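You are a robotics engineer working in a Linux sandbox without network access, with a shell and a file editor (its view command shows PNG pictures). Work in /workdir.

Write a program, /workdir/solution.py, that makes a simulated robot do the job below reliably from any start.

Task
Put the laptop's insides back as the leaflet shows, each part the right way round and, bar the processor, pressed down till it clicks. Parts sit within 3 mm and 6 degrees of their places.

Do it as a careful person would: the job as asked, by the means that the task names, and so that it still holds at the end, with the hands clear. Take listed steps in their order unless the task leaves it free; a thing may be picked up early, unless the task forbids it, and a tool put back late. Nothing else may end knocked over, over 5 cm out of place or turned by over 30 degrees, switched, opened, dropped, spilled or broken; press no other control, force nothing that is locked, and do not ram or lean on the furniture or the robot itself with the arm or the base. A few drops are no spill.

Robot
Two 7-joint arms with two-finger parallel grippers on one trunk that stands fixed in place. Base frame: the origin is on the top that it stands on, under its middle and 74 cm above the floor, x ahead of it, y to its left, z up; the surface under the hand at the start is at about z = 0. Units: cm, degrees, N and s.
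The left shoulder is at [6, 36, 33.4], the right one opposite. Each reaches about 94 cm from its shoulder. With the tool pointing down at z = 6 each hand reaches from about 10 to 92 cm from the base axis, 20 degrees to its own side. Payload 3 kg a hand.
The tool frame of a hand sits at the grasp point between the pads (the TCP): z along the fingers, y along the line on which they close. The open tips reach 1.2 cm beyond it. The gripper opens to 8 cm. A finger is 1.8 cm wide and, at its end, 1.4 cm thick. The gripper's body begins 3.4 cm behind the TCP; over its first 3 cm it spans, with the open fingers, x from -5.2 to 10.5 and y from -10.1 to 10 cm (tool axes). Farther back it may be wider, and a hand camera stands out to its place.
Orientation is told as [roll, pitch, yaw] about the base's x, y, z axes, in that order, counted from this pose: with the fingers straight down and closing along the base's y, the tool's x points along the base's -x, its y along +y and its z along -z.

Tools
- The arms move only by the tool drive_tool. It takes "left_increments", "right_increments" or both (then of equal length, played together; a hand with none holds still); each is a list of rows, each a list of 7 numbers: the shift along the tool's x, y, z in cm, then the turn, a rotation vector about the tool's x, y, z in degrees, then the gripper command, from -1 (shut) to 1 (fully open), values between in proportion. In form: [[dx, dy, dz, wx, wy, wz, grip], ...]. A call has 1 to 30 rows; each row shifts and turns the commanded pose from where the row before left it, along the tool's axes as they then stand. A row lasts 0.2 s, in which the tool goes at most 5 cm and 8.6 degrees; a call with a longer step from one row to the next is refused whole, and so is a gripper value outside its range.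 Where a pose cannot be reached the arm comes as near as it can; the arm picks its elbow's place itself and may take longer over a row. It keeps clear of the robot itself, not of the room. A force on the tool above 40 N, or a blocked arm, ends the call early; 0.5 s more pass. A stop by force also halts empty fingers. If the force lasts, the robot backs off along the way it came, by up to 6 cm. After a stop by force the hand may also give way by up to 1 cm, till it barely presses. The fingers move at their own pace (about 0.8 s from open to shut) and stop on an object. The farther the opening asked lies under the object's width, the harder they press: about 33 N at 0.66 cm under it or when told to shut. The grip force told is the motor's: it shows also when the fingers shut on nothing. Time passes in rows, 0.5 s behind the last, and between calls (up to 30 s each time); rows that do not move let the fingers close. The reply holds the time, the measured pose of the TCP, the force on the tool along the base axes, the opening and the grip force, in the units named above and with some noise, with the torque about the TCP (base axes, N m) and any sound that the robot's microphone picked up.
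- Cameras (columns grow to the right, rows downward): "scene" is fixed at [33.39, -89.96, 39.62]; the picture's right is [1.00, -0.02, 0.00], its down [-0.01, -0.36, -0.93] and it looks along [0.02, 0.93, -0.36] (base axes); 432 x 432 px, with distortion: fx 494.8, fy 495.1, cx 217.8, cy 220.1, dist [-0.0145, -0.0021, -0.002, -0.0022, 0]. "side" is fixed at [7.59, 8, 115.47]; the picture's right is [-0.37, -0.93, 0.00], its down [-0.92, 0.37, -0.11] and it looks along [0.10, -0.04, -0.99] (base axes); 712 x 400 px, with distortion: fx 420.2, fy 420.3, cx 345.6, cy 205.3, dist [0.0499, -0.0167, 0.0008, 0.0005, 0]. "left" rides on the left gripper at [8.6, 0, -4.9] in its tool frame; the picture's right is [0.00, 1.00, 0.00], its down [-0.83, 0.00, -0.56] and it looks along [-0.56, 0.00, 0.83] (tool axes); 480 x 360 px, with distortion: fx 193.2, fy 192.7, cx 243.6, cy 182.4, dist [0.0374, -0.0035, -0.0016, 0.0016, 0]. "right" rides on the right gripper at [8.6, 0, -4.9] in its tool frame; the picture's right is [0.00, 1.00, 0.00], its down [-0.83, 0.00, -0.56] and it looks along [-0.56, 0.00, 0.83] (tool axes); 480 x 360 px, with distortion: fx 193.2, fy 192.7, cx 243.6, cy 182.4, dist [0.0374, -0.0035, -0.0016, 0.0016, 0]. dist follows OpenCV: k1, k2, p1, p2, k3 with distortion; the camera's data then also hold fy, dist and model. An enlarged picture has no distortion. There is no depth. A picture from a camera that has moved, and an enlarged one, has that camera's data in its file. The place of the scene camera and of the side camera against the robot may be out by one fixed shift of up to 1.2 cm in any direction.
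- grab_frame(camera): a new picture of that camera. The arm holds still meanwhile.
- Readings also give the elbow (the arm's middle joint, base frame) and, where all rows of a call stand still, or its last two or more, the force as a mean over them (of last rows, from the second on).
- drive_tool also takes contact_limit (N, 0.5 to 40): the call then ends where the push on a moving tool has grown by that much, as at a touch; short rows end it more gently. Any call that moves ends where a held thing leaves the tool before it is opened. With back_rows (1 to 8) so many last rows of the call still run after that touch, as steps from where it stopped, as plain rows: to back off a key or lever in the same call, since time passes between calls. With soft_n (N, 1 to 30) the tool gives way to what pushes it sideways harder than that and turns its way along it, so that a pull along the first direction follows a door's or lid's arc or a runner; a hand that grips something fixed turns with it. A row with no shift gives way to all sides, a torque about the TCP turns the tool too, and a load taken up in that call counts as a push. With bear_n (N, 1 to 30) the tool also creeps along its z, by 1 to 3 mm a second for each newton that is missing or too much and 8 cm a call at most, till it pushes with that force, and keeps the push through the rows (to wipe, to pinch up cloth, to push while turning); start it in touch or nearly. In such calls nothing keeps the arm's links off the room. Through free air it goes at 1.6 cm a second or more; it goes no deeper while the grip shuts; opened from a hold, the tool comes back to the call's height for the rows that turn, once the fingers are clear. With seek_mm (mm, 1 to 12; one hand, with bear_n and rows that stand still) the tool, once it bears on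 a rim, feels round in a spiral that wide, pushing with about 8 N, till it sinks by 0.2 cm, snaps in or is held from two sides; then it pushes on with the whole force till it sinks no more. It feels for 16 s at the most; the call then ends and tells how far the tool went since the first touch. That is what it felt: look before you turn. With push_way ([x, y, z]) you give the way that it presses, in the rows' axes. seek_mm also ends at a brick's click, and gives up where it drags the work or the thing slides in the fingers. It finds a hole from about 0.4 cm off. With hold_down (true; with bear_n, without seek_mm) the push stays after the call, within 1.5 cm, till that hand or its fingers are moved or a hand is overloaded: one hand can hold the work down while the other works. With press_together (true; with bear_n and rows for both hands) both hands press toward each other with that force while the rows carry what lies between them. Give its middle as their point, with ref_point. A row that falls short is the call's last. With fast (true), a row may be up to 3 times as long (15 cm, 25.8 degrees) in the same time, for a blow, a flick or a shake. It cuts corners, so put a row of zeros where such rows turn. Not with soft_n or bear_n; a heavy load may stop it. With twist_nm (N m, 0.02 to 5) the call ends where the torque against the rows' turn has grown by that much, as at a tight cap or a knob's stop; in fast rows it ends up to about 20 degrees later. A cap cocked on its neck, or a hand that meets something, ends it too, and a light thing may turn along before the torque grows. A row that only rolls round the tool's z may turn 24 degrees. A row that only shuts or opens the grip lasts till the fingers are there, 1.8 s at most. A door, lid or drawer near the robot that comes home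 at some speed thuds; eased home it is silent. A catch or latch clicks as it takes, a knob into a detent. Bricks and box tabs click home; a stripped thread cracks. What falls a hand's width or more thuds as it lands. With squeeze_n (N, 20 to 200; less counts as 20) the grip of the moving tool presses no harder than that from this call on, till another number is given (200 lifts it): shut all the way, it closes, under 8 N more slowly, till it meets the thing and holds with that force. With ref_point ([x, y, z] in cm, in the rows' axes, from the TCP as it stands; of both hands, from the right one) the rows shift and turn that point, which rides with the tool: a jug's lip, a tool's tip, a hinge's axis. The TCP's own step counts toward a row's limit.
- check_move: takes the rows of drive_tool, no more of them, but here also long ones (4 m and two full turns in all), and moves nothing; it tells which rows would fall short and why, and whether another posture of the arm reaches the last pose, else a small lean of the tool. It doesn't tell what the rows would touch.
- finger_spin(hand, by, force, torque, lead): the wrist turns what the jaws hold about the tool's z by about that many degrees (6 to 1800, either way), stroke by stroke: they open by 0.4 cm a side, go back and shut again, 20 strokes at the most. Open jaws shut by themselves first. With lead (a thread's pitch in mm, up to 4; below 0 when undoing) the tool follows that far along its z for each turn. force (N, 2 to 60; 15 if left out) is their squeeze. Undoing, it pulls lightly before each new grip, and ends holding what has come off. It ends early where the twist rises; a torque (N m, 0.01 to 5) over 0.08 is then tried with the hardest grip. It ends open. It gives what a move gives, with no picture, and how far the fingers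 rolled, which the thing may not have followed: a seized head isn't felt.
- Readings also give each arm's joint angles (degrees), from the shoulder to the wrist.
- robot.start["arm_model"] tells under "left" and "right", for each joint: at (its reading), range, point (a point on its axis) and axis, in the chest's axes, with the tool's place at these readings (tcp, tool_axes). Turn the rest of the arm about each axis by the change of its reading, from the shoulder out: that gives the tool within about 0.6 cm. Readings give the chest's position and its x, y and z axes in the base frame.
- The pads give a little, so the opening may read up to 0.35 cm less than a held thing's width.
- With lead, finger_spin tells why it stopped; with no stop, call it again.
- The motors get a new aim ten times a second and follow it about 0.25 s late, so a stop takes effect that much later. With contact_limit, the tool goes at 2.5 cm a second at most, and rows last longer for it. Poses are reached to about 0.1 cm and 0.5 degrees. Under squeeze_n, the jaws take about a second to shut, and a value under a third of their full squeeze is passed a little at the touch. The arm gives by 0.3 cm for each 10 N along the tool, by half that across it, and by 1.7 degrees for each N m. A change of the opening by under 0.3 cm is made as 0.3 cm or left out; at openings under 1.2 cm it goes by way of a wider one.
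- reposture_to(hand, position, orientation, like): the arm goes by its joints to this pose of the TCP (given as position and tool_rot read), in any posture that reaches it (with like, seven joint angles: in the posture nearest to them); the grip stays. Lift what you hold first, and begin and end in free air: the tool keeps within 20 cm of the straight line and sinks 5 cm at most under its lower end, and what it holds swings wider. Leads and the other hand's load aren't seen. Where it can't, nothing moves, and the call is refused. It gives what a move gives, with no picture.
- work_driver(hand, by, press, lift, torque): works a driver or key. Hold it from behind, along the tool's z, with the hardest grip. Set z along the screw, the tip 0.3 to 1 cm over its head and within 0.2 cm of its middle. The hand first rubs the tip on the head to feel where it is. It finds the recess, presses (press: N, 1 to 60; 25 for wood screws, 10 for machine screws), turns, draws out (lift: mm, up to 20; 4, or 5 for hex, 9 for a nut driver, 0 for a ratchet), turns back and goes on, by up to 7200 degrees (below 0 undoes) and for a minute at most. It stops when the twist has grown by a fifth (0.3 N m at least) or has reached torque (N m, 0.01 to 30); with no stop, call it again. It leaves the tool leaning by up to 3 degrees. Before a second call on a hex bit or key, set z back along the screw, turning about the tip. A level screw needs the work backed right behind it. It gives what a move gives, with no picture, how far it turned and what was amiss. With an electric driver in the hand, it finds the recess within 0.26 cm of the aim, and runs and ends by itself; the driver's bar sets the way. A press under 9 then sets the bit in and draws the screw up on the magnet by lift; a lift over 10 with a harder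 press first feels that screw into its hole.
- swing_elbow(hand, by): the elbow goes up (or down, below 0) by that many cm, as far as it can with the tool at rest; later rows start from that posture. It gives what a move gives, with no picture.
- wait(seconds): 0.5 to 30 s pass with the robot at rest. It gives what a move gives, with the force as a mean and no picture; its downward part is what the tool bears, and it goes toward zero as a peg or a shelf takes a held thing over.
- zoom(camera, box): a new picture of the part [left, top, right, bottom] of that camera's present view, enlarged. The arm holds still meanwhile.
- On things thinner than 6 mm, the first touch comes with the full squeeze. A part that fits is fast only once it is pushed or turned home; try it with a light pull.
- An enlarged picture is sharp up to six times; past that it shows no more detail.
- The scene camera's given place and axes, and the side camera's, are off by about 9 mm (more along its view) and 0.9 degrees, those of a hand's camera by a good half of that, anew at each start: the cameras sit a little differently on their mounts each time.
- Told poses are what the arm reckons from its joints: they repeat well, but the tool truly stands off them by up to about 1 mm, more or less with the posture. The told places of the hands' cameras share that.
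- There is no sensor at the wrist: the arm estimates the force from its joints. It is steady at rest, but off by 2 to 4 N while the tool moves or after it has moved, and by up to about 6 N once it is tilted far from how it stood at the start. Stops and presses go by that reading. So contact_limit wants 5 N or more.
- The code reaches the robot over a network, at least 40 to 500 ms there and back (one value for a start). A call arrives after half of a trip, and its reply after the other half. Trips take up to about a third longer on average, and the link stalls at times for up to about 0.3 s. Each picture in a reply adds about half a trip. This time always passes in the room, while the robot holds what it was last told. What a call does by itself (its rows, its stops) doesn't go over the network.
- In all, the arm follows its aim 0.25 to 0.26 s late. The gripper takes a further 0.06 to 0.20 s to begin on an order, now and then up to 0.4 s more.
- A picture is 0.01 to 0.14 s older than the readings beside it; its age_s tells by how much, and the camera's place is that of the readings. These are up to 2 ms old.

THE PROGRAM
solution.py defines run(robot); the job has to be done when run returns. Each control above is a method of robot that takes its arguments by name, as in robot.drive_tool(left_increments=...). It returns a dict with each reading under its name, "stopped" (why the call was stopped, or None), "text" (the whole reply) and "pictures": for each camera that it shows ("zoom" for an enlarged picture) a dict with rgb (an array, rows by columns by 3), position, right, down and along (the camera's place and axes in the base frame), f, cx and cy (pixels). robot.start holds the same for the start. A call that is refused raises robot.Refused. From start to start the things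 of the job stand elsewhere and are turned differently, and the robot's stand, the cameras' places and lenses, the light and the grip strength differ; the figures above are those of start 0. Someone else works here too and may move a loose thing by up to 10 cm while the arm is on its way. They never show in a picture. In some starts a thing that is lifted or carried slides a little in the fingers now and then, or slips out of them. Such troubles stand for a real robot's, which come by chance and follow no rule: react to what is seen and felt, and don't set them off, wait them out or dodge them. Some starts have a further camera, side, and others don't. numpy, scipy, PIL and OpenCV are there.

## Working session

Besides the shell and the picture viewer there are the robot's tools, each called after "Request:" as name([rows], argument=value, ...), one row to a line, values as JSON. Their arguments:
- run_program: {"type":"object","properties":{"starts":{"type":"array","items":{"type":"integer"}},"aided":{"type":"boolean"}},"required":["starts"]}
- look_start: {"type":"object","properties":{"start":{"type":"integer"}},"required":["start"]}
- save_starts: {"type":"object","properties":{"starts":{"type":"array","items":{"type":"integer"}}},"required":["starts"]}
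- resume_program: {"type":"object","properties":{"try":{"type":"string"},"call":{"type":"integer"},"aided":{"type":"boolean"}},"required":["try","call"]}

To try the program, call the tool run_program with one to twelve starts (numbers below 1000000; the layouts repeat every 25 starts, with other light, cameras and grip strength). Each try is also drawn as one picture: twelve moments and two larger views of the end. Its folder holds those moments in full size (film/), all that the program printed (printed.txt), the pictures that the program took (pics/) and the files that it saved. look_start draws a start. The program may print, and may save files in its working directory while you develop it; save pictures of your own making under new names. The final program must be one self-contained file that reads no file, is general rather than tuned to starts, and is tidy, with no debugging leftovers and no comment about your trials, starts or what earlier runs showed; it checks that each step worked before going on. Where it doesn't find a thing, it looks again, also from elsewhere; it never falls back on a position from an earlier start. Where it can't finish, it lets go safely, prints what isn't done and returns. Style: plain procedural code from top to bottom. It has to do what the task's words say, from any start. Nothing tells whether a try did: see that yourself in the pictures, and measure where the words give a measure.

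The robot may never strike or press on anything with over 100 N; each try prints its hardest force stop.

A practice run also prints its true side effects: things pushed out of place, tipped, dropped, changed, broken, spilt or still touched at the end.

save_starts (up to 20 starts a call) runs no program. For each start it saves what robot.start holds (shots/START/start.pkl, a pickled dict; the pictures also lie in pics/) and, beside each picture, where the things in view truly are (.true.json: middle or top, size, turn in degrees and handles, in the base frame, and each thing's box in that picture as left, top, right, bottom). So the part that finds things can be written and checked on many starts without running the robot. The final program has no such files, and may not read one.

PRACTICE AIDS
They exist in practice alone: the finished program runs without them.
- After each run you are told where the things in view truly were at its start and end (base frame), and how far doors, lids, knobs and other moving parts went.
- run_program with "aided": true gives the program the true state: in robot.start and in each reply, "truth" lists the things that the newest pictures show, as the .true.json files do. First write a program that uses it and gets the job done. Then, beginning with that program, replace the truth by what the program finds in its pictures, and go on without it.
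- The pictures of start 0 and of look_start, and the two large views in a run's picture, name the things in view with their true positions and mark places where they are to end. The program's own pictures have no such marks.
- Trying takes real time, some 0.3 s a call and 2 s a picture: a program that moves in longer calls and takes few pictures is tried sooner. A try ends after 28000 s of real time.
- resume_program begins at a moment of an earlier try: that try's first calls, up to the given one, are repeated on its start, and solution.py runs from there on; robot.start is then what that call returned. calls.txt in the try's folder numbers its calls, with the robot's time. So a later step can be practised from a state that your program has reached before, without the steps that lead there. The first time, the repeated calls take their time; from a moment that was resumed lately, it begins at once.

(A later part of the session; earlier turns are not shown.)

Request:
run_program(starts=[10,6], aided=true)

```text
start 10: the program ran to its end; ended at 676 s after 435 calls; force stops 0; side effects: none; picture: runs/026_start10/film.png
truly, at the start (base frame, cm): processor middle [18.0, -5.1, 0.2], turned 148.0 degrees; main board middle [47.8, 42.8, 1.5], turned 11.0 degrees; cooling fan middle [15.6, 19.6, 0.6], turned 45.0 degrees; hard drive middle [30.8, 35.1, 1.0], turned 103.0 degrees; flat battery middle [52.6, -29.2, 1.0], turned -74.0 degrees; speaker middle [39.3, -19.1, 1.1], turned -84.0 degrees; speaker middle [40.4, -22.7, 1.4], turned -91.0 degrees; lid hinge middle [3.0, -12.5, 0.6], turned 122.0 degrees; lid hinge middle [28.8, -14.7, 1.2], turned 81.0 degrees; power jack middle [31.3, 22.4, 0.9], turned 82.0 degrees; port board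 middle [31.4, -31.5, 1.3], turned -90.0 degrees; memory stick middle [24.6, -20.0, 1.0], turned -90.0 degrees; memory stick middle [24.6, -30.2, 1.0], turned -90.0 degrees; radio card middle [31.5, -23.9, 1.0], turned -92.0 degrees; coin cell middle [39.6, -36.0, 0.4], turned -105.0 degrees; heat sink middle [18.0, 6.7, 1.2], turned 8.0 degrees
truly, at the end (base frame, cm): processor middle [42.7, 7.4, 2.4], turned -90.0 degrees; main board middle [41.1, 2.5, 2.5], turned -90.0 degrees; cooling fan middle [38.4, 16.2, 2.0], turned -90.0 degrees; hard drive middle [30.1, 12.5, 1.9], turned -90.0 degrees; flat battery middle [30.1, -0.5, 1.8], turned -90.0 degrees; speaker middle [29.6, 18.3, 2.0], turned -90.0 degrees; speaker middle [29.6, -10.3, 1.9], turned -90.0 degrees; lid hinge middle [3.0, -12.5, 0.6], turned 122.0 degrees; lid hinge middle [45.8, -9.2, 2.0], turned -90.0 degrees; power jack middle [31.3, 22.4, 0.9], turned 82.0 degrees; port board middle [37.2, -10.0, 2.0], turned -89.0 degrees; memory stick middle [44.0, -2.0, 2.4], turned -90.0 degrees; memory stick middle [24.6, -30.2, 1.0], turned -90.0 degrees; radio card middle [37.6, 8.5, 2.4], turned -90.0 degrees; coin cell middle [37.3, -43.6, 0.2], turned -155.0 degrees; heat sink middle [42.7, 11.5, 2.6], turned -90.0 degrees

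start 6: the program ran to its end; ended at 537 s after 349 calls; force stops 0; side effects: lap battery is still touched; picture: runs/026_start6/film.png
truly, at the start (base frame, cm): processor middle [22.6, -23.1, 0.8], turned -50.0 degrees; main board middle [48.7, 16.3, 1.7], turned 134.0 degrees; cooling fan middle [24.4, 16.1, 1.4], turned 175.0 degrees; hard drive middle [14.2, -17.3, 0.4], turned -109.0 degrees; flat battery middle [58.6, -46.7, 0.5], turned 96.0 degrees; speaker middle [37.3, -39.2, 1.0], turned -86.0 degrees; speaker middle [38.9, -42.7, 1.4], turned -90.0 degrees; lid hinge middle [50.8, -20.9, 0.6], turned 28.0 degrees; lid hinge middle [8.9, -51.3, 0.6], turned -13.0 degrees; power jack middle [25.1, 23.2, 0.8], turned 85.0 degrees; port board middle [31.4, -51.5, 1.3], turned -90.0 degrees; memory stick middle [24.6, -40.0, 1.0], turned -90.0 degrees; memory stick middle [24.6, -50.2, 1.0], turned -90.0 degrees; radio card middle [37.7, -49.1, 1.0], turned -115.0 degrees; coin cell middle [28.1, -57.0, 0.4], turned -92.0 degrees; heat sink middle [16.8, 6.9, 1.1], turned 16.0 degrees
truly, at the end (base frame, cm): processor middle [22.6, -23.1, 0.8], turned -50.0 degrees; main board middle [41.2, -17.5, 2.4], turned -90.0 degrees; cooling fan middle [38.4, -3.8, 1.9], turned -90.0 degrees; hard drive middle [14.2, -17.3, 0.4], turned -109.0 degrees; flat battery middle [30.3, -20.3, 15.2], turned -90.0 degrees; speaker middle [37.3, -39.2, 1.0], turned -86.0 degrees; speaker middle [38.9, -42.7, 1.4], turned -90.0 degrees; lid hinge middle [50.7, -20.9, 0.6], turned 28.0 degrees; lid hinge middle [8.9, -51.3, 0.6], turned -13.0 degrees; power jack middle [42.0, -30.4, 2.2], turned -89.0 degrees; port board middle [37.2,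 -30.0, 1.9], turned -90.0 degrees; memory stick middle [44.1, -22.1, 2.3], turned -90.0 degrees; memory stick middle [38.5, -22.1, 2.3], turned -90.0 degrees; radio card middle [38.0, -11.5, 2.4], turned -90.0 degrees; coin cell middle [23.5, -56.8, 0.4], turned -96.0 degrees; heat sink middle [42.8, -8.5, 2.5], turned -90.0 degrees
```

```bash
cd /workdir; cut -c1-230 runs/026_start10/log.txt | head -120
```

```text
right [36.46  4.09  0.09] [  0.33   0.11 -89.93] [-0.21 -0.02 -0.06] [ 0.12  0.1  -0.23] 0.6224027483901882
left [36.42  4.07 -0.08] [  0.19   0.18 -90.22] [ 0.33  0.71 -1.3 ] [ 0.14 -0.19 -0.04] 0.6029283734254044
main board 49.5 {'name': 'main board', 'centre': [47.8, 42.8, 1.5], 'size': [17.0, 10.5, 1.8], 'yaw': 11.0, 'tilt': 5, 'foot_top_z': [0.0, 3.0]}
   close [ 0.08 -0.02 -0.12] 5.0272094346544245 0.4863150083227416
   plan ('left', 'w 2.97', array([-0.44,  1.23,  1.31]), 'pitch', 0, 'depth 1.10 drop 0.00 cost 0.1', 0.9)
   relook [ 0.01 -0.06  0.01  0.12 -0.02  0.01] score 0.50
   down None [ 0.05 -0.02  0.07 -0.02 -0.08  0.02] [1.4, 0.0, 0.7]
   width 2.96 2.9699999999999998 [ 0.05 -0.04  0.07 -0.01 -0.18  0.02] [1.5, -0.3, 0.7] None
   lifted None 2.96 [1.4, -0.2, -0.6]
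   in hand [-0.02  0.02 -0.01] [ 0.04 -0.07  0.  ] score 0.40
   in hand [ 0.06  0.01 -0.04] [0.07 0.16 0.29] score 0.41
   seat moved [-0.02  0.   -0.01  0.01 -0.01 -0.03] score 0.00
   above [-0.    0.07  1.18 -0.18 -0.11  0.25] [0.9, -0.1, 0.1]
   down stopped in row 12 (left hand): the force on the tool changed by as much as was asked; the commanded pose now lies on the row's line, as far along as the tool got [-0.03 -0.03  0.17  0.02 -0.21  0.05] [1.4, 0.1, 0.3] []
   bear 10 None [-0.02 -0.03  0.15  0.02 -0.21  0.05] [-0.3, -0.8, 8.6] | []
   bear 18 None [-0.06 -0.08  0.03 -0.08 -0.21 -0.05] [-2.7, 3.1, 17.2] | ['heard: snap']
   bear 28 None [-0.06 -0.08  0.02 -0.08 -0.21 -0.05] [-6.0, 6.5, 27.4] | []
   open [-0.06 -0.08  0.02 -0.08 -0.21 -0.05] [1.2, 1.2, 1.5]
   after [-0.05 -0.1  -0.02  0.08 -0.29  0.09] score 0.42 {'name': 'main board', 'centre': [41.1, 2.5, 2.4], 'size': [17.0, 10.5, 1.8], 'yaw': -90.0, 'tilt': 0, 'foot_top_z': [1.5, 3.3]}
processor 90.5 {'name': 'processor', 'centre': [18.0, -5.1, 0.2], 'size': [3.5, 3.5, 0.4], 'yaw': 148.0, 'tilt': 0, 'foot_top_z': [0.0, 0.4]}
   close [ 0.05  0.07 -0.02] 1.2705880217948278 0.7377183416165898
   plan ('right', 'w 3.50', array([0. , 0. , 0.3]), 'pitch', 12, 'depth 0.20 drop 0.00 cost 0.9', 0.9)
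   relook [ 0.06 -0.01 -0.02  0.22  0.37  0.09] score 0.72
   down stopped in row 5 (right hand): the force on the tool changed by as much as was asked; the commanded pose now lies on the row's line, as far along as the tool got [ 0.    0.1   0.02 -0.    0.12 -0.14] [-2.0, -0.5, 0.1]
   width 3.36 3.5 [ 0.    0.09  0.02 -0.    0.12 -0.14] [-1.9, -0.4, 0.0] None
   lifted None 3.36 [-1.4, 0.9, -0.4]
   in hand [ 0.02  0.06 -0.01] [ 0.16  0.12 -0.21] score 0.70
   in hand [-0.03 -0.05 -0.04] [ 0.16 -0.1  -0.14] score 0.65
   seat moved [-0.04 -0.05 -0.   -0.   -0.    0.14] score 0.51
   above [-0.   -0.01  1.08  0.5  -0.13 -0.25] [-0.1, 0.6, 0.3]
   down None [-0.   -0.   -0.04  0.4  -0.13 -0.25] [0.3, 0.0, 2.0] []
   open [-0.01 -0.01 -0.08  0.4  -0.13 -0.25] [-0.2, -0.5, -0.3]
   after [-0.01 -0.    0.   -0.46  0.34 -0.15] score 0.74 {'name': 'processor', 'centre': [42.7, 7.3, 2.3], 'size': [3.5, 3.5, 0.4], 'yaw': -90.0, 'tilt': 0, 'foot_top_z': [2.1, 2.4]}
cooling fan 128.9 {'name': 'cooling fan', 'centre': [15.6, 19.6, 0.6], 'size': [5.6, 5.6, 1.1], 'yaw': 45.0, 'tilt': 0, 'foot_top_z': [0.0, 1.1]}
   close [ 0.01  0.06 -0.1 ] 0.16772478627855097 0.5164606446776568
   plan ('right', 'w 5.60', array([0. , 0. , 1.1]), 'pitch', 0, 'depth 0.81 drop 0.00 cost 0.6', 0.9)
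   relook [0.   0.04 0.1  0.07 0.09 0.17] score 0.59
   down None [-0.08  0.12 -0.01  0.06 -0.18 -0.32] [-1.7, -0.5, -0.5]
   width 5.52 5.6 [-0.07  0.12 -0.    0.06 -0.18 -0.32] [-1.8, -0.4, -0.5] None
   lifted None 5.52 [-0.8, 0.1, -1.5]
   in hand [-0.03 -0.02 -0.03] [0.16 0.65 0.25] score 0.52
   in hand [ 0.02  0.05 -0.02] [-0.18 -0.13 -0.02] score 0.48
   seat moved [-0.02 -0.01 -0.01 -0.   -0.   -0.02] score 0.00
   above [ 0.02 -0.    1.16  0.31 -0.01  0.33] [-0.4, 0.2, -0.2]
   down stopped in row 14 (right hand): the force on the tool changed by as much as was asked; the commanded pose now lies on the row's line, as far along as the tool got [ 0.12  0.01  0.18  0.21 -0.01  0.33] [-0.8, -0.1, 0.5] []
   bear 10 None [0.13 0.02 0.16 0.21 0.09 0.23] [-1.2, -2.2, 8.4] | []
   bear 18 None [ 0.14 -0.01  0.04  0.21  0.09  0.23] [-2.6, -7.5, 18.0] | ['heard: snap']
   bear 28 None [ 0.14 -0.    0.02  0.41  0.19  0.23] [-3.5, -9.0, 23.8] | []
   open [0.12 0.02 0.14 0.31 0.19 0.23] [-1.2, 0.2, 0.6]
   after [-0.01  0.03  0.14 -0.01 -1.42  0.16] score 0.59 {'name': 'cooling fan', 'centre': [38.4, 16.2, 2.0], 'size': [5.6, 5.6, 1.1], 'yaw': -90.0, 'tilt': 0, 'foot_top_z': [1.5, 2.6]}
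heat sink 182.0 {'name': 'heat sink', 'centre': [18.0, 6.7, 1.2], 'size': [14.5, 3.0, 2.4], 'yaw': 8.0, 'tilt': 1, 'foot_top_z': [-0.2, 2.5]}
   close [ 0.14  0.07 -0.16] 2.206089293350069 0.511635711659986
   plan ('left', 'w 2.55', array([0.  , 0.  , 1.12]), 'pitch', 0, 'depth 0.82 drop 0.00 cost 0.5', 0.9)
   relook [-0.02  0.02 -0.01 -0.06 -0.03  0.24] score 0.40
   down None [-0.03  0.07 -0.03 -0.36 -0.08 -0.29] [1.1, 0.5, 1.6]
   width 2.52 2.55 [-0.02  0.02  0.02 -0.46 -0.1  -0.29] [1.5, 0.0, 3.4] None
   lifted None 2.52 [1.1, 1.2, 0.5]
   in hand [ 0.05 -0.    0.03] [ 0.06 -0.13  0.04] score 0.39
   in hand [0.06 0.02 0.03] [0.01 0.47 0.23] score 0.35
   seat moved [-0.04 -0.05 -0.    0.01 -0.    0.06] score 0.46
   above [-0.01 -0.03  1.13  0.23  0.41 -0.11] [0.2, 1.4, 0.3]
   down stopped in row 12 (left hand): the force on the tool changed by as much as was asked; the commanded pose now lies on the row's line, as far along as the tool got [-0.06 -0.03  0.19  0.23  0.31 -0.11] [1.3, 1.5, 2.9] []
   bear 10 None [-0.02 -0.04  0.15  0.13  0.11 -0.21] [-1.4, 3.0, 11.2] | []
   bear 18 None [-0.02 -0.05  0.1   0.13  0.11 -0.11] [-3.5, 4.6, 17.6] | []
   bear 28 None [-0.07  0.01  0.01  0.13  0.01 -0.21] [-6.8, 7.2, 26.6] | ['heard: snap']
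   open [-0.09  0.02  0.01 -0.07 -0.19 -0.21] [1.5, 1.1, 1.6]
   after [-0.03 -0.04  0.04 -0.09 -0.07 -0.09] score 0.42 {'name': 'heat sink', 'centre': [42.8, 11.5, 2.5], 'size': [14.5, 3.0, 2.4], 'yaw': -90.0, 'tilt': 0, 'foot_top_z': [1.3, 3.7]}
coin cell 227.8 {'name': 'coin cell', 'centre': [39.6, -36.0, 0.4], 'size': [2.0, 2.0, 0.3], 'yaw': -105.0, 'tilt': 0, 'foot_top_z': [0.2, 0.5]}
   close [ 0.01  0.04 -0.04] 0.6367928591038473 0.6832093075112287
   plan ('right', 'w 2.00', array([0.  , 0.  , 0.32]), 'pitch', 35, 'depth 0.25 drop 0.00 cost 2.3', 0.7)
   relook [-0.05  0.03 -0.01 -0.01 -0.01  0.04] score 0.61
   down None [-0.03 -0.01  0.05 -0.15 -0.35  0.  ] [0.5, 1.2, -1.4]
   width 0.0 2.0 [-0.03  0.    0.05 -0.15 -0.35  0.  ] [0.6, 1.2, -1.1] None
TROUBLE the coin cell was not gripped as planned
radio card 251.2 {'name': 'radio card', 'centre': [31.5, -23.9, 1.0], 'size': [3.0, 2.7, 0.4], 'yaw': -92.0, 'tilt': 0, 'foot_top_z': [0.8, 1.2]}
   close [ 0.01  0.11 -0.07] 1.2032469301829096 0.5763597376937329
   plan ('right', 'w 3.00', array([0.  , 0.  , 0.32]), 'pitch', 24, 'depth 0.24 drop 0.00 cost 1.8', 0.9)
   relook [ 0.06 -0.02  0.02  0.18 -0.07 -0.17] score 0.71
   down None [-0.04  0.   -0.02 -0.35  0.03 -0.21] [-0.7, 0.2, -0.4]
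   width 2.88 3.0 [-0.03  0.    0.   -0.35  0.03 -0.21] [-0.9, 0.1, 0.8] None
   lifted None 2.88 [-0.3, -0.8, -2.1]
   in hand [0.02 0.06 0.04] [-0.38  0.9   0.16] score 0.56
   in hand [-0.01 -0.   -0.07] [-0.16 -1.48  0.09] score 0.61
   seat moved [ 0.01 -0.04  0.   -0.   -0.    0.03] score 0.00
   above [-0.04 -0.    1.1   0.48 -0.07 -0.14] [-0.8, 1.5, -0.1]
   down stopped in row 13 (right hand): the force on the tool changed by as much as was asked; the commanded pose now lies on the row's line, as far along as the tool got [ 0.01 -0.05 -0.04  0.38 -0.07 -0.2 ] [-0.1, 2.0, -3.1] []
   bear 10 None [ 0.01 -0.05 -0.05  0.29 -0.07 -0.16] [-4.3, -2.7, 10.1] | []
   bear 18 None [ 0.01 -0.05 -0.05  0.29 -0.07 -0.16] [-6.9, -5.5, 18.4] | []
   bear 28 None [ 0.01 -0.04 -0.07  0.11 -0.07 -0.08] [-10.1, -9.4, 27.9] | []
   open [-0.02 -0.02 -0.12  0.11 -0.17 -0.08] [-1.1, 0.8, -0.2]
   after [-0.   -0.01 -0.06 -0.04  0.13 -0.  ] score 0.72 {'name': 'radio card', 'centre': [37.6, 8.5, 2.3], 'size': [3.0, 2.7, 0.4], 'yaw': -90.0, 'tilt': 0, 'foot_top_z': [2.1, 2.4]}
memory stick 285.8 {'name': 'memory stick', 'centre': [24.6, -20.0, 1.0], 'size': [6.8, 3.0, 0.4], 'yaw': -90.0, 'tilt': 0, 'foot_top_z': [0.8, 1.2]}
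   close [ 0.04  0.13 -0.1 ] 0.4279691120710739 0.7697988189219628
   plan ('left', 'w 3.00', array([0. , 0. , 0.3]), 'pitch', 0, 'depth 0.27 drop 0.00 cost 1.2', 0.7)
   relook [-0.02 -0.06 -0.04  0.46 -0.11 -0.28] score 0.53
   down None [ 0.01  0.   -0.05 -0.28 -0.05  0.07] [0.7, 0.5, 1.5]
   width 2.88 3.0 [ 0.    0.   -0.05 -0.28 -0.05  0.07] [0.7, 0.6, 1.4] None
   lifted None 2.88 [0.6, 1.0, -0.4]
   in hand [-0.09  0.04  0.09] [-0.06 -0.46  0.03] score 0.35
   in hand [-0.05  0.02  0.01] [-0.01 -0.35  0.1 ] score 0.42
   seat moved [-0.01 -0.06  0.01  0.01 -0.01  0.06] score 0.39
   above [ 0.01  0.    1.08 -0.07 -0.3   0.36] [2.4, -1.0, 1.4]
   down None [-0.02 -0.01  0.05 -0.17 -0.2   0.36] [1.0, 1.5, 4.4] []
   bear 10 None [-0.02 -0.01  0.04 -0.17 -0.2   0.36] [0.3, 0.8, 9.4] | []
   bear 18 None [-0.02 -0.03  0.02 -0.27 -0.3   0.26] [-2.1, 2.5, 17.1] | []
   bear 28 None [-0.02 -0.04 -0.05 -0.17 -0.3   0.16] [-4.7, 5.8, 27.5] | ['heard: snap']
   open [-0.01 -0.05  0.06 -0.37 -0.3   0.26] [0.3, 1.4, 1.4]
   after [-0.04 -0.03  0.06 -0.1  -0.1   0.15] score 0.57 {'name': 'memory stick', 'centre': [44.0, -2.0, 2.4], 'size': [6.8, 3.0, 0.4], 'yaw': -90.0, 'tilt': 0, 'foot_top_z': [2.2, 2.6]}
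memory stick 331.4 {'name': 'memory stick', 'centre': [24.6, -30.2, 1.0], 'size': [6.8, 3.0, 0.4], 'yaw': -90.0, 'tilt': 0, 'foot_top_z': [0.8, 1.2]}
   close [ 0.06  0.09 -0.09] 0.438574976988535 0.7693398686027632
   plan ('left', 'w 3.00', array([0. , 0. , 0.3]), 'pitch', 0, 'depth 0.27 drop 0.00 cost 1.1', 0.7)
TROUBLE the left arm cannot take up its posture: it found no way there; nothing moved
lid hinge 356.3 {'name': 'lid hinge', 'centre': [3.0, -12.5, 0.6], 'size': [3.2, 1.4, 1.2], 'yaw': 122.0, 'tilt': 0, 'foot_top_z': [0.0, 1.3]}
   close [0.01 0.18 0.  ] 0.6348114293295956 0.7008866911855383
   plan ('left', 'w 0.90', array([0.  , 0.  , 1.25]), 'pitch', -12, 'depth 0.72 drop 0.00 cost 1.1', 0.9)
TROUBLE the left hand has no clear way to [  3. -12.   5.]
lid hinge 376.9 {'name': 'lid hinge', 'centre': [28.8, -14.7, 1.2], 'size': [3.2, 1.4, 1.2], 'yaw': 81.0, 'tilt': 16, 'foot_top_z': [0.2, 2.3]}
   close [0.02 0.06 0.03] 16.16392681583622 0.6280300937020157
   plan ('left', 'w 2.40', array([0.  , 0.  , 1.25]), 'pitch', 0, 'depth 0.64 drop 0.00 cost 0.7', 0.9)
   relook [-0.03 -0.08 -0.04 -0.02  0.06 -0.18] score 0.75
```

```bash
cd /workdir; f(){ sed -e 's/stopped in row \([0-9]*\) (.* hand): the force on the tool changed.*tool got/TOUCH\1/' -e "s/'size.*'yaw/'yaw/" -e "s/{'name': '[a-z ]*', //" | grep -v -E '^   (close|relook|lifted|in hand|above|seat moved)' | cut -c1-170; }; tail -n +121 runs/026_start10/log.txt | f; echo; cat runs/026_start6/log.txt | f
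```

```text
   down None [ 0.03  0.06  0.02 -0.21  0.18  0.06] [0.6, 0.2, 2.1]
   width 2.32 2.4 [ 0.03  0.05  0.02 -0.21  0.18  0.06] [0.5, 0.2, 1.8] None
   down TOUCH10 [-0.06 -0.03  0.33 -0.09  0.29  0.34] [0.2, 1.6, 1.8] []
   bear 10 None [-0.05 -0.05  0.31 -0.09  0.39  0.24] [-4.9, 4.4, 11.0] | []
   bear 18 None [-0.04 -0.05  0.3  -0.19  0.39  0.14] [-6.9, 7.0, 17.6] | []
   bear 28 None [-0.03 -0.01  0.07 -0.19  0.19  0.34] [-9.7, 10.8, 26.9] | ['heard: snap']
   open [-0.03 -0.01  0.07 -0.19  0.09  0.34] [-0.1, 0.9, 1.3]
   after [ 0.02 -0.02  0.13 -0.03  0.07 -0.07] score 0.77 'centre': [45.8, -9.2, 2.0], 'yaw': -90.0, 'tilt': 0, 'foot_top_z': [1.4, 2.6]}
port board 427.4 'centre': [31.4, -31.5, 1.3], 'yaw': -90.0, 'tilt': 0, 'foot_top_z': [0.8, 1.8]}
   plan ('right', 'w 1.40', array([0.7 , 0.95, 1.  ]), 'pitch', -24, 'depth 0.60 drop 0.00 cost 1.9', 0.9)
   down None [-0.03 -0.02  0.05  0.2   0.09 -0.38] [-0.9, -0.1, 0.2]
   width 1.32 1.4 [-0.03 -0.02  0.04  0.2   0.09 -0.38] [-0.9, -0.2, 0.2] None
   down TOUCH9 [-0.08 -0.03  0.42 -0.2   0.27  0.02] [-3.7, -1.5, -0.3] []
   bear 10 None [-0.08 -0.03  0.21 -0.11  0.47  0.08] [-6.1, -3.9, 8.0] | []
   bear 18 None [-0.08 -0.04  0.19  0.17  0.47  0.06] [-9.0, -5.3, 17.3] | []
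   bear 28 None [-0.11 -0.07  0.1  -0.02  0.47  0.24] [-14.2, -8.2, 25.9] | ['heard: snap']
   open [-0.08 -0.08  0.21 -0.02  0.47  0.14] [-2.1, 0.3, -0.1]
   after [-0.1  -0.04  0.14 -0.1   0.02  0.38] score 0.56 'centre': [37.2, -10.0, 2.0], 'yaw': -89.0, 'tilt': 0, 'foot_top_z': [1.5, 2.5]}
power jack 470.5 'centre': [31.3, 22.4, 0.9], 'yaw': 82.0, 'tilt': 75, 'foot_top_z': [0.0, 1.9]}
   plan None
flat battery 483.2 'centre': [52.6, -29.2, 1.0], 'yaw': -74.0, 'tilt': 6, 'foot_top_z': [0.0, 1.9]}
   plan ('right', 'w 5.40', array([0. , 0. , 0.9]), 'pitch', 0, 'depth 0.79 drop 0.00 cost 0.4', 0.9)
   down None [-0.06  0.06  0.01  0.18 -0.08 -0.2 ] [-1.0, 1.1, -0.1]
   width 5.36 5.4 [-0.06  0.06  0.01  0.18 -0.08 -0.2 ] [-0.6, 1.5, 0.3] None
   down TOUCH13 [ 0.02  0.1   0.2   0.05  0.32 -0.13] [0.0, 1.6, 0.6] []
   bear 10 None [ 0.02  0.11  0.19  0.05  0.32 -0.13] [0.8, 0.5, 8.4] | []
   bear 18 None [ 0.05  0.11  0.07  0.05  0.32 -0.13] [-0.6, -0.3, 18.7] | ['heard: snap']
   bear 28 None [ 0.04  0.11  0.07  0.05  0.22 -0.13] [-3.0, -3.8, 28.6] | []
   open [ 0.03  0.1   0.06 -0.05  0.22 -0.13] [0.0, 0.9, -0.3]
   after [ 0.04  0.07  0.01 -0.05 -0.03 -0.16] score 0.71 'centre': [30.1, -0.5, 1.8], 'yaw': -90.0, 'tilt': 0, 'foot_top_z': [1.4, 2.3]}
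hard drive 525.2 'centre': [30.8, 35.1, 1.0], 'yaw': 103.0, 'tilt': 6, 'foot_top_z': [0.2, 1.7]}
   plan ('right', 'w 5.40', array([0. , 0. , 0.8]), 'pitch', -12, 'depth 0.55 drop 0.00 cost 1.9', 0.9)
   down None [-0.08  0.03  0.02  0.17 -0.1   0.16] [-1.7, 0.0, 0.3]
   width 5.32 5.4 [-0.07  0.03  0.02  0.27 -0.09 -0.14] [-1.2, 0.3, 0.6] None
   down TOUCH11 [-0.01  0.09  0.29 -0.13 -0.27  0.35] [0.8, 0.5, 0.4] []
   bear 10 None [-0.01  0.09  0.24  0.27 -0.07  0.31] [-0.7, -1.6, 9.7] | []
   bear 18 None [-0.01  0.11  0.06  0.17 -0.17  0.33] [-2.2, -3.0, 13.2] | []
   bear 28 None [-0.01  0.12  0.06  0.07 -0.17  0.23] [-3.5, -8.0, 27.1] | []
   open [-0.01  0.12  0.05 -0.03 -0.17  0.23] [-0.7, -0.8, 0.3]
   after [ 0.02  0.08  0.01  1.56  0.47 -0.21] score 0.64 'centre': [30.1, 12.5, 1.9], 'yaw': -90.0, 'tilt': 3, 'foot_top_z': [1.4, 2.5]}
speaker 576.6 'centre': [39.3, -19.1, 1.1], 'yaw': -84.0, 'tilt': 23, 'foot_top_z': [0.2, 1.9]}
   plan ('right', 'w 4.74', array([0. , 0. , 1.1]), 'pitch', 0, 'depth 0.77 drop 0.00 cost 0.3', 0.9)
   down None [-0.04  0.04  0.01  0.16  0.03  0.19] [-1.5, 0.1, 0.7]
   width 4.72 4.74 [-0.03  0.04  0.02  0.16  0.03  0.19] [-1.5, 0.0, 0.8] None
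   down TOUCH12 [ 0.    0.07  0.17  0.13 -0.03 -0.06] [-0.5, 1.1, 0.9] []
   bear 10 None [ 0.01  0.1   0.14  0.23  0.07 -0.16] [-3.1, -1.6, 11.0] | []
   bear 18 None [-0.04  0.1   0.04  0.03  0.17 -0.16] [-5.1, -4.3, 19.1] | ['heard: snap']
   bear 28 None [-0.04  0.1   0.03  0.33  0.17 -0.16] [-4.3, -9.4, 26.5] | []
   open [ 0.    0.1   0.03  0.33  0.27 -0.16] [-2.0, 0.2, 0.2]
   after [-0.    0.1   0.12  0.31  0.18  0.08] score 0.70 'centre': [29.6, 18.3, 2.0], 'yaw': -90.0, 'tilt': 0, 'foot_top_z': [1.5, 2.6]}
speaker 628.9 'centre': [40.4, -22.7, 1.4], 'yaw': -91.0, 'tilt': 0, 'foot_top_z': [0.8, 1.9]}
   plan ('left', 'w 4.74', array([0. , 0. , 1.1]), 'pitch', 0, 'depth 0.50 drop 0.00 cost 0.6', 0.9)
   down None [-0.05 -0.06 -0.05  0.08 -0.18 -0.1 ] [0.8, 0.3, 2.6]
   width 4.68 4.74 [-0.05 -0.06 -0.05  0.08 -0.18 -0.1 ] [0.7, 0.5, 2.4] None
   down TOUCH13 [ 0.04 -0.01  0.27  0.06  0.26 -0.21] [1.1, 1.0, 1.1] []
   bear 10 None [ 0.04 -0.04  0.24 -0.14  0.16 -0.22] [0.3, 2.9, 10.5] | []
   bear 18 None [ 0.01 -0.02  0.13 -0.24  0.16 -0.12] [-6.1, 6.9, 17.8] | ['heard: snap']
   bear 28 None [ 0.01 -0.03  0.12 -0.14  0.26 -0.21] [-8.1, 10.3, 27.5] | []
   open [ 0.   -0.02  0.11 -0.34  0.06 -0.12] [0.3, 0.0, 2.0]
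   after [-0.   -0.04  0.07 -0.15 -0.17 -0.32] score 0.68 'centre': [29.6, -10.3, 1.9], 'yaw': -90.0, 'tilt': 0, 'foot_top_z': [1.4, 2.5]}
heard []

right [ 36.43 -15.92   0.05] [  0.06   0.1  -89.88] [-0.16  0.12 -0.82] [0.43 0.38 0.29] 0.6114673075728725
left [ 36.42 -16.01  -0.09] [  0.12   0.07 -89.7 ] [ 0.36 -0.17 -0.05] [ 0.57  0.31 -0.75] 0.6113600913687027
main board 54.4 'centre': [48.7, 16.3, 1.7], 'yaw': 134.0, 'tilt': 0, 'foot_top_z': [0.8, 2.6]}
   plan ('left', 'w 2.97', array([-0.44,  1.23,  1.31]), 'pitch', 0, 'depth 1.10 drop 0.00 cost 0.3', 0.9)
   down None [0.07 0.05 0.04 0.02 0.18 0.13] [1.0, -0.5, 2.8]
   width 2.97 2.9699999999999998 [0.08 0.05 0.04 0.09 0.1  0.13] [0.9, -0.4, 2.6] None
   down TOUCH10 [ 0.01 -0.09  0.28  0.03 -0.15  0.03] [0.6, -0.9, 1.0] []
   bear 10 None [ 0.02 -0.06  0.1  -0.07 -0.05  0.03] [0.4, -0.4, 8.9] | []
   bear 18 None [ 0.05 -0.1   0.07 -0.07 -0.05 -0.07] [-0.8, 2.1, 16.8] | []
   bear 28 None [-0.01 -0.11 -0.02 -0.17 -0.05 -0.07] [-4.7, 7.7, 26.8] | ['heard: snap']
   open [-0.01 -0.1  -0.02 -0.17 -0.05 -0.07] [1.0, 0.3, 1.7]
   after [ 0.01 -0.1  -0.03  0.08 -0.19  0.  ] score 0.45 'centre': [41.2, -17.5, 2.4], 'yaw': -90.0, 'tilt': 0, 'foot_top_z': [1.5, 3.3]}
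processor 100.5 'centre': [22.6, -23.1, 0.8], 'yaw': -50.0, 'tilt': 14, 'foot_top_z': [0.0, 1.5]}
   plan ('left', 'w 3.50', array([-0.5,  0. ,  0.3]), 'pitch', 35, 'depth 0.19 drop 0.00 cost 3.4', 0.7)
TROUBLE the left hand did not get to [ 21. -23.   5.]: it fell short
cooling fan 125.8 'centre': [24.4, 16.1, 1.4], 'yaw': 175.0, 'tilt': 0, 'foot_top_z': [0.8, 1.9]}
   plan ('right', 'w 5.60', array([0. , 0. , 1.1]), 'pitch', 0, 'depth 0.97 drop 0.00 cost 0.5', 0.9)
   down None [-0.03  0.03  0.01 -0.15  0.43 -0.14] [1.4, -0.2, 1.2]
   width 5.52 5.6 [-0.03  0.04  0.02 -0.15  0.43 -0.14] [1.4, -0.2, 1.2] None
   down TOUCH12 [ 0.01  0.04  0.23  0.07  0.11 -0.1 ] [1.0, -1.6, 2.1] []
   bear 10 None [ 0.03  0.05  0.19 -0.23  0.01 -0.1 ] [-0.8, -3.3, 9.6] | []
   bear 18 None [-0.01  0.03  0.09 -0.33 -0.1  -0.  ] [-4.5, -4.7, 15.8] | ['heard: snap']
   bear 28 None [-0.01  0.04  0.08 -0.23 -0.1  -0.  ] [-7.0, -7.6, 29.2] | []
   open [-0.01  0.03  0.08 -0.23 -0.1  -0.  ] [0.9, -0.5, 0.7]
   after [ 0.03 -0.02  0.09  0.16 -0.13  0.09] score 0.64 'centre': [38.4, -3.8, 1.9], 'yaw': -90.0, 'tilt': 0, 'foot_top_z': [1.4, 2.5]}
heat sink 182.1 'centre': [16.8, 6.9, 1.1], 'yaw': 16.0, 'tilt': 3, 'foot_top_z': [-0.4, 2.6]}
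   plan ('right', 'w 2.55', array([0.  , 0.  , 1.12]), 'pitch', 0, 'depth 0.82 drop 0.00 cost 0.6', 0.9)
   down None [-0.04 -0.08  0.01  0.2   0.16 -0.02] [-0.1, -1.1, 0.5]
   width 2.52 2.55 [-0.08 -0.06  0.05 -0.07 -0.34 -0.  ] [0.9, -0.7, 1.6] None
   down TOUCH13 [ 0.02 -0.    0.2   0.1   0.18 -0.01] [-0.1, 0.2, 1.4] []
   bear 10 None [ 0.04  0.04  0.18  0.1  -0.02 -0.01] [-1.5, -0.5, 9.1] | []
   bear 18 None [ 0.04  0.04  0.16  0.1  -0.12 -0.01] [-2.0, -0.4, 17.3] | []
   bear 28 None [ 0.    0.03  0.05  0.2   0.08 -0.11] [-7.1, -1.4, 25.9] | ['heard: snap']
   open [ 0.    0.02  0.05  0.2   0.08 -0.11] [0.3, 0.6, 1.1]
   after [-0.04  0.12  0.08 -0.35  0.15  0.06] score 0.37 'centre': [42.8, -8.5, 2.5], 'yaw': -90.0, 'tilt': 0, 'foot_top_z': [1.3, 3.7]}
coin cell 238.5 'centre': [28.1, -57.0, 0.4], 'yaw': -92.0, 'tilt': 0, 'foot_top_z': [0.2, 0.5]}
   plan ('right', 'w 2.00', array([0.  , 0.  , 0.32]), 'pitch', 35, 'depth 0.27 drop 0.00 cost 2.0', 0.9)
   down None [ 0.05 -0.    0.06  0.3  -0.23  0.12] [1.3, -1.4, 2.8]
   width 0.0 2.0 [ 0.05 -0.    0.06  0.3  -0.23  0.12] [1.3, -1.3, 2.9] None
TROUBLE the coin cell was not gripped as planned
radio card 257.4 'centre': [37.7, -49.1, 1.0], 'yaw': -115.0, 'tilt': 0, 'foot_top_z': [0.8, 1.2]}
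   plan ('right', 'w 3.00', array([ 0.  , -0.5 ,  0.32]), 'pitch', -12, 'depth 0.28 drop 0.00 cost 1.0', 0.9)
   down None [ 0.03 -0.13  0.01 -0.08 -0.57 -0.29] [0.3, -0.6, 1.2]
   width 2.88 3.0 [ 0.02 -0.11  0.01 -0.04 -0.48 -0.29] [0.2, -0.6, 1.2] None
   down TOUCH11 [ 0.02 -0.01  0.28  0.2  -0.35  0.08] [0.4, -0.8, 1.3] []
   bear 10 None [ 0.04 -0.    0.23  0.   -0.65 -0.17] [-1.5, -1.3, 9.0] | []
   bear 18 None [ 0.06  0.02  0.02  0.29 -0.75 -0.04] [-3.1, -4.4, 17.0] | []
   bear 28 None [ 0.06  0.02  0.    0.1  -0.65  0.11] [-7.1, -6.4, 29.8] | []
   open [ 0.08  0.02  0.01  0.1  -0.75  0.01] [1.0, 0.2, 0.6]
   after [-0.02 -0.01  0.04 -0.15  0.04 -0.45] score 0.28 'centre': [37.9, -11.5, 2.4], 'yaw': -90.0, 'tilt': 6, 'foot_top_z': [2.1, 2.7]}
memory stick 294.9 'centre': [24.6, -40.0, 1.0], 'yaw': -90.0, 'tilt': 0, 'foot_top_z': [0.8, 1.2]}
   plan ('right', 'w 3.00', array([0.5, 0. , 0.3]), 'pitch', 45, 'depth 0.37 drop 0.00 cost 4.1', 0.7)
   down None [-0.03 -0.08 -0.    0.11  0.12 -0.19] [3.5, -1.0, 2.5]
   width 2.91 3.0 [-0.03 -0.07  0.01 -0.09 -0.37  0.31] [3.1, 0.7, 3.1] None
   down TOUCH13 [ 0.04 -0.03  0.14  0.21  0.19 -0.2 ] [3.5, -0.2, 3.3] []
   bear 10 None [ 0.04 -0.03  0.12  0.31  0.19 -0.2 ] [2.1, 0.2, 9.2] | []
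   bear 18 None [ 0.05 -0.03  0.09  0.41  0.19 -0.1 ] [0.3, 0.2, 15.7] | []
   bear 28 None [ 0.04 -0.03 -0.    0.51  0.12 -0.07] [-2.8, 2.9, 28.4] | ['heard: snap']
   open [ 0.03 -0.03 -0.    0.41  0.19  0.  ] [3.0, 0.3, 1.6]
   after [-0.01 -0.03 -0.03  0.1   0.03 -0.09] score 0.72 'centre': [44.1, -22.1, 2.3], 'yaw': -90.0, 'tilt': 0, 'foot_top_z': [2.1, 2.5]}
memory stick 334.4 'centre': [24.6, -50.2, 1.0], 'yaw': -90.0, 'tilt': 0, 'foot_top_z': [0.8, 1.2]}
   plan ('right', 'w 3.00', array([0.5, 0. , 0.3]), 'pitch', 24, 'depth 0.23 drop 0.00 cost 3.1', 0.9)
   down None [ 0.   -0.04  0.01 -0.09 -0.12  0.26] [1.2, -0.4, 1.1]
   width 2.88 3.0 [-0.01 -0.04  0.01 -0.09 -0.12  0.26] [1.2, -0.4, 1.1] None
   down TOUCH13 [-0.02 -0.06  0.04  0.31  0.17 -0.01] [0.7, -1.1, 1.0] []
   bear 10 None [-0.02 -0.05  0.    0.22 -0.02 -0.09] [0.0, -2.1, 9.3] | []
   bear 18 None [-0.04 -0.11 -0.09  0.31  0.17 -0.01] [-4.3, -2.0, 18.6] | ['heard: snap']
   bear 28 None [-0.03 -0.11 -0.25  0.41  0.26 -0.07] [-5.8, -1.1, 28.4] | []
   open [-0.03 -0.11 -0.25  0.31  0.26 -0.07] [0.7, -0.1, 1.4]
   after [-0.   -0.02 -0.04 -0.06  0.   -0.02] score 0.65 'centre': [38.5, -22.1, 2.3], 'yaw': -90.0, 'tilt': 0, 'foot_top_z': [2.1, 2.5]}
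lid hinge 371.5 'centre': [50.8, -20.9, 0.6], 'yaw': 28.0, 'tilt': 0, 'foot_top_z': [0.0, 1.3]}
   plan ('right', 'w 0.90', array([0.  , 0.  , 1.25]), 'pitch', -12, 'depth 0.72 drop 0.00 cost 0.5', 0.9)
   down None [-0.02 -0.02 -0.05 -0.12  0.08  0.12] [0.7, -0.2, -0.3]
   width 1.29 0.9 [-0.04 -0.02 -0.04  0.33 -0.13  0.17] [2.1, -0.5, 0.1] None
TROUBLE the lid hinge was not gripped as planned
lid hinge 397.9 'centre': [8.9, -51.3, 0.6], 'yaw': -13.0, 'tilt': 0, 'foot_top_z': [0.0, 1.3]}
   plan ('right', 'w 0.90', array([0.5 , 0.  , 1.25]), 'pitch', 45, 'depth 0.71 drop 0.00 cost 3.9', 0.9)
   down None [-0.   -0.01 -0.04 -0.14  0.56  0.05] [3.4, -1.2, 3.4]
   width 1.29 0.9 [ 0.01 -0.03  0.   -0.05  0.34  0.01] [2.2, -1.8, 3.1] None
TROUBLE the lid hinge was not gripped as planned
port board 417.4 'centre': [31.4, -51.5, 1.3], 'yaw': -90.0, 'tilt': 0, 'foot_top_z': [0.8, 1.8]}
   plan ('right', 'w 1.40', array([0.7 , 0.95, 1.  ]), 'pitch', 12, 'depth 0.53 drop 0.00 cost 1.7', 0.9)
   down None [ 0.04  0.01  0.02  0.12 -0.06 -0.43] [0.1, -0.8, 1.3]
   width 1.29 1.4 [ 0.05  0.01  0.03  0.12 -0.06 -0.43] [0.1, -0.8, 1.5] None
   down TOUCH13 [ 0.11 -0.09  0.11  0.01  0.08  0.43] [0.6, 0.0, 1.7] []
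   bear 10 None [ 0.14 -0.06  0.09  0.21  0.28  0.39] [-1.1, -0.9, 9.3] | []
   bear 18 None [ 0.12 -0.07 -0.02  0.01  0.18  0.43] [-2.8, -2.3, 18.6] | ['heard: snap']
   bear 28 None [ 0.13 -0.07 -0.05  0.01  0.08  0.43] [-5.6, -2.7, 27.7] | []
   open [ 0.12 -0.06 -0.05 -0.09 -0.02  0.35] [1.1, 0.0, -0.2]
   after [ 0.09 -0.02  0.03  0.26  0.41  0.3 ] score 0.67 'centre': [37.2, -30.0, 1.9], 'yaw': -90.0, 'tilt': 0, 'foot_top_z': [1.4, 2.4]}
power jack 452.1 'centre': [25.1, 23.2, 0.8], 'yaw': 85.0, 'tilt': 0, 'foot_top_z': [0.2, 1.4]}
   plan ('right', 'w 1.40', array([0. , 0. , 1.2]), 'pitch', 0, 'depth 0.78 drop 0.00 cost 0.9', 0.9)
   down None [ 0.03  0.06 -0.04  0.1   0.44  0.31] [0.8, -0.5, 1.0]
   width 1.32 1.4 [ 0.07  0.05 -0.05  0.1   0.44  0.31] [0.7, -0.7, 1.9] None
   down TOUCH10 [-0.06  0.05  0.3  -0.05  0.19 -0.09] [0.7, -0.4, 1.3] []
   bear 10 None [-0.04  0.04  0.27  0.15  0.3   0.01] [-1.6, -0.1, 11.3] | []
   bear 18 None [-0.03  0.04  0.27  0.35  0.3  -0.09] [-3.1, 0.1, 17.4] | []
   bear 28 None [-0.01 -0.03  0.07  0.35  0.1  -0.09] [-6.3, -5.0, 26.0] | []
   open [ 0.   -0.03  0.06  0.35  0.1  -0.09] [0.6, -0.6, -0.7]
   after [ 0.01 -0.    0.05 -0.03  0.02  0.25] score 0.59 'centre': [42.0, -30.4, 2.2], 'yaw': -89.0, 'tilt': 9, 'foot_top_z': [1.5, 2.9]}
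flat battery 504.9 'centre': [58.6, -46.7, 0.5], 'yaw': 96.0, 'tilt': 0, 'foot_top_z': [0.0, 0.9]}
   plan ('right', 'w 5.40', array([0. , 0. , 0.9]), 'pitch', 0, 'depth 0.75 drop 0.00 cost 1.8', 0.9)
   down None [-0.02 -0.01 -0.08  0.15 -0.    0.28] [0.1, 0.2, 0.7]
   width 5.38 5.4 [-0.02  0.   -0.08  0.15 -0.    0.28] [0.9, -0.3, 0.4] None
TROUBLE the right arm cannot take up its posture: it found no way there; nothing moved
```

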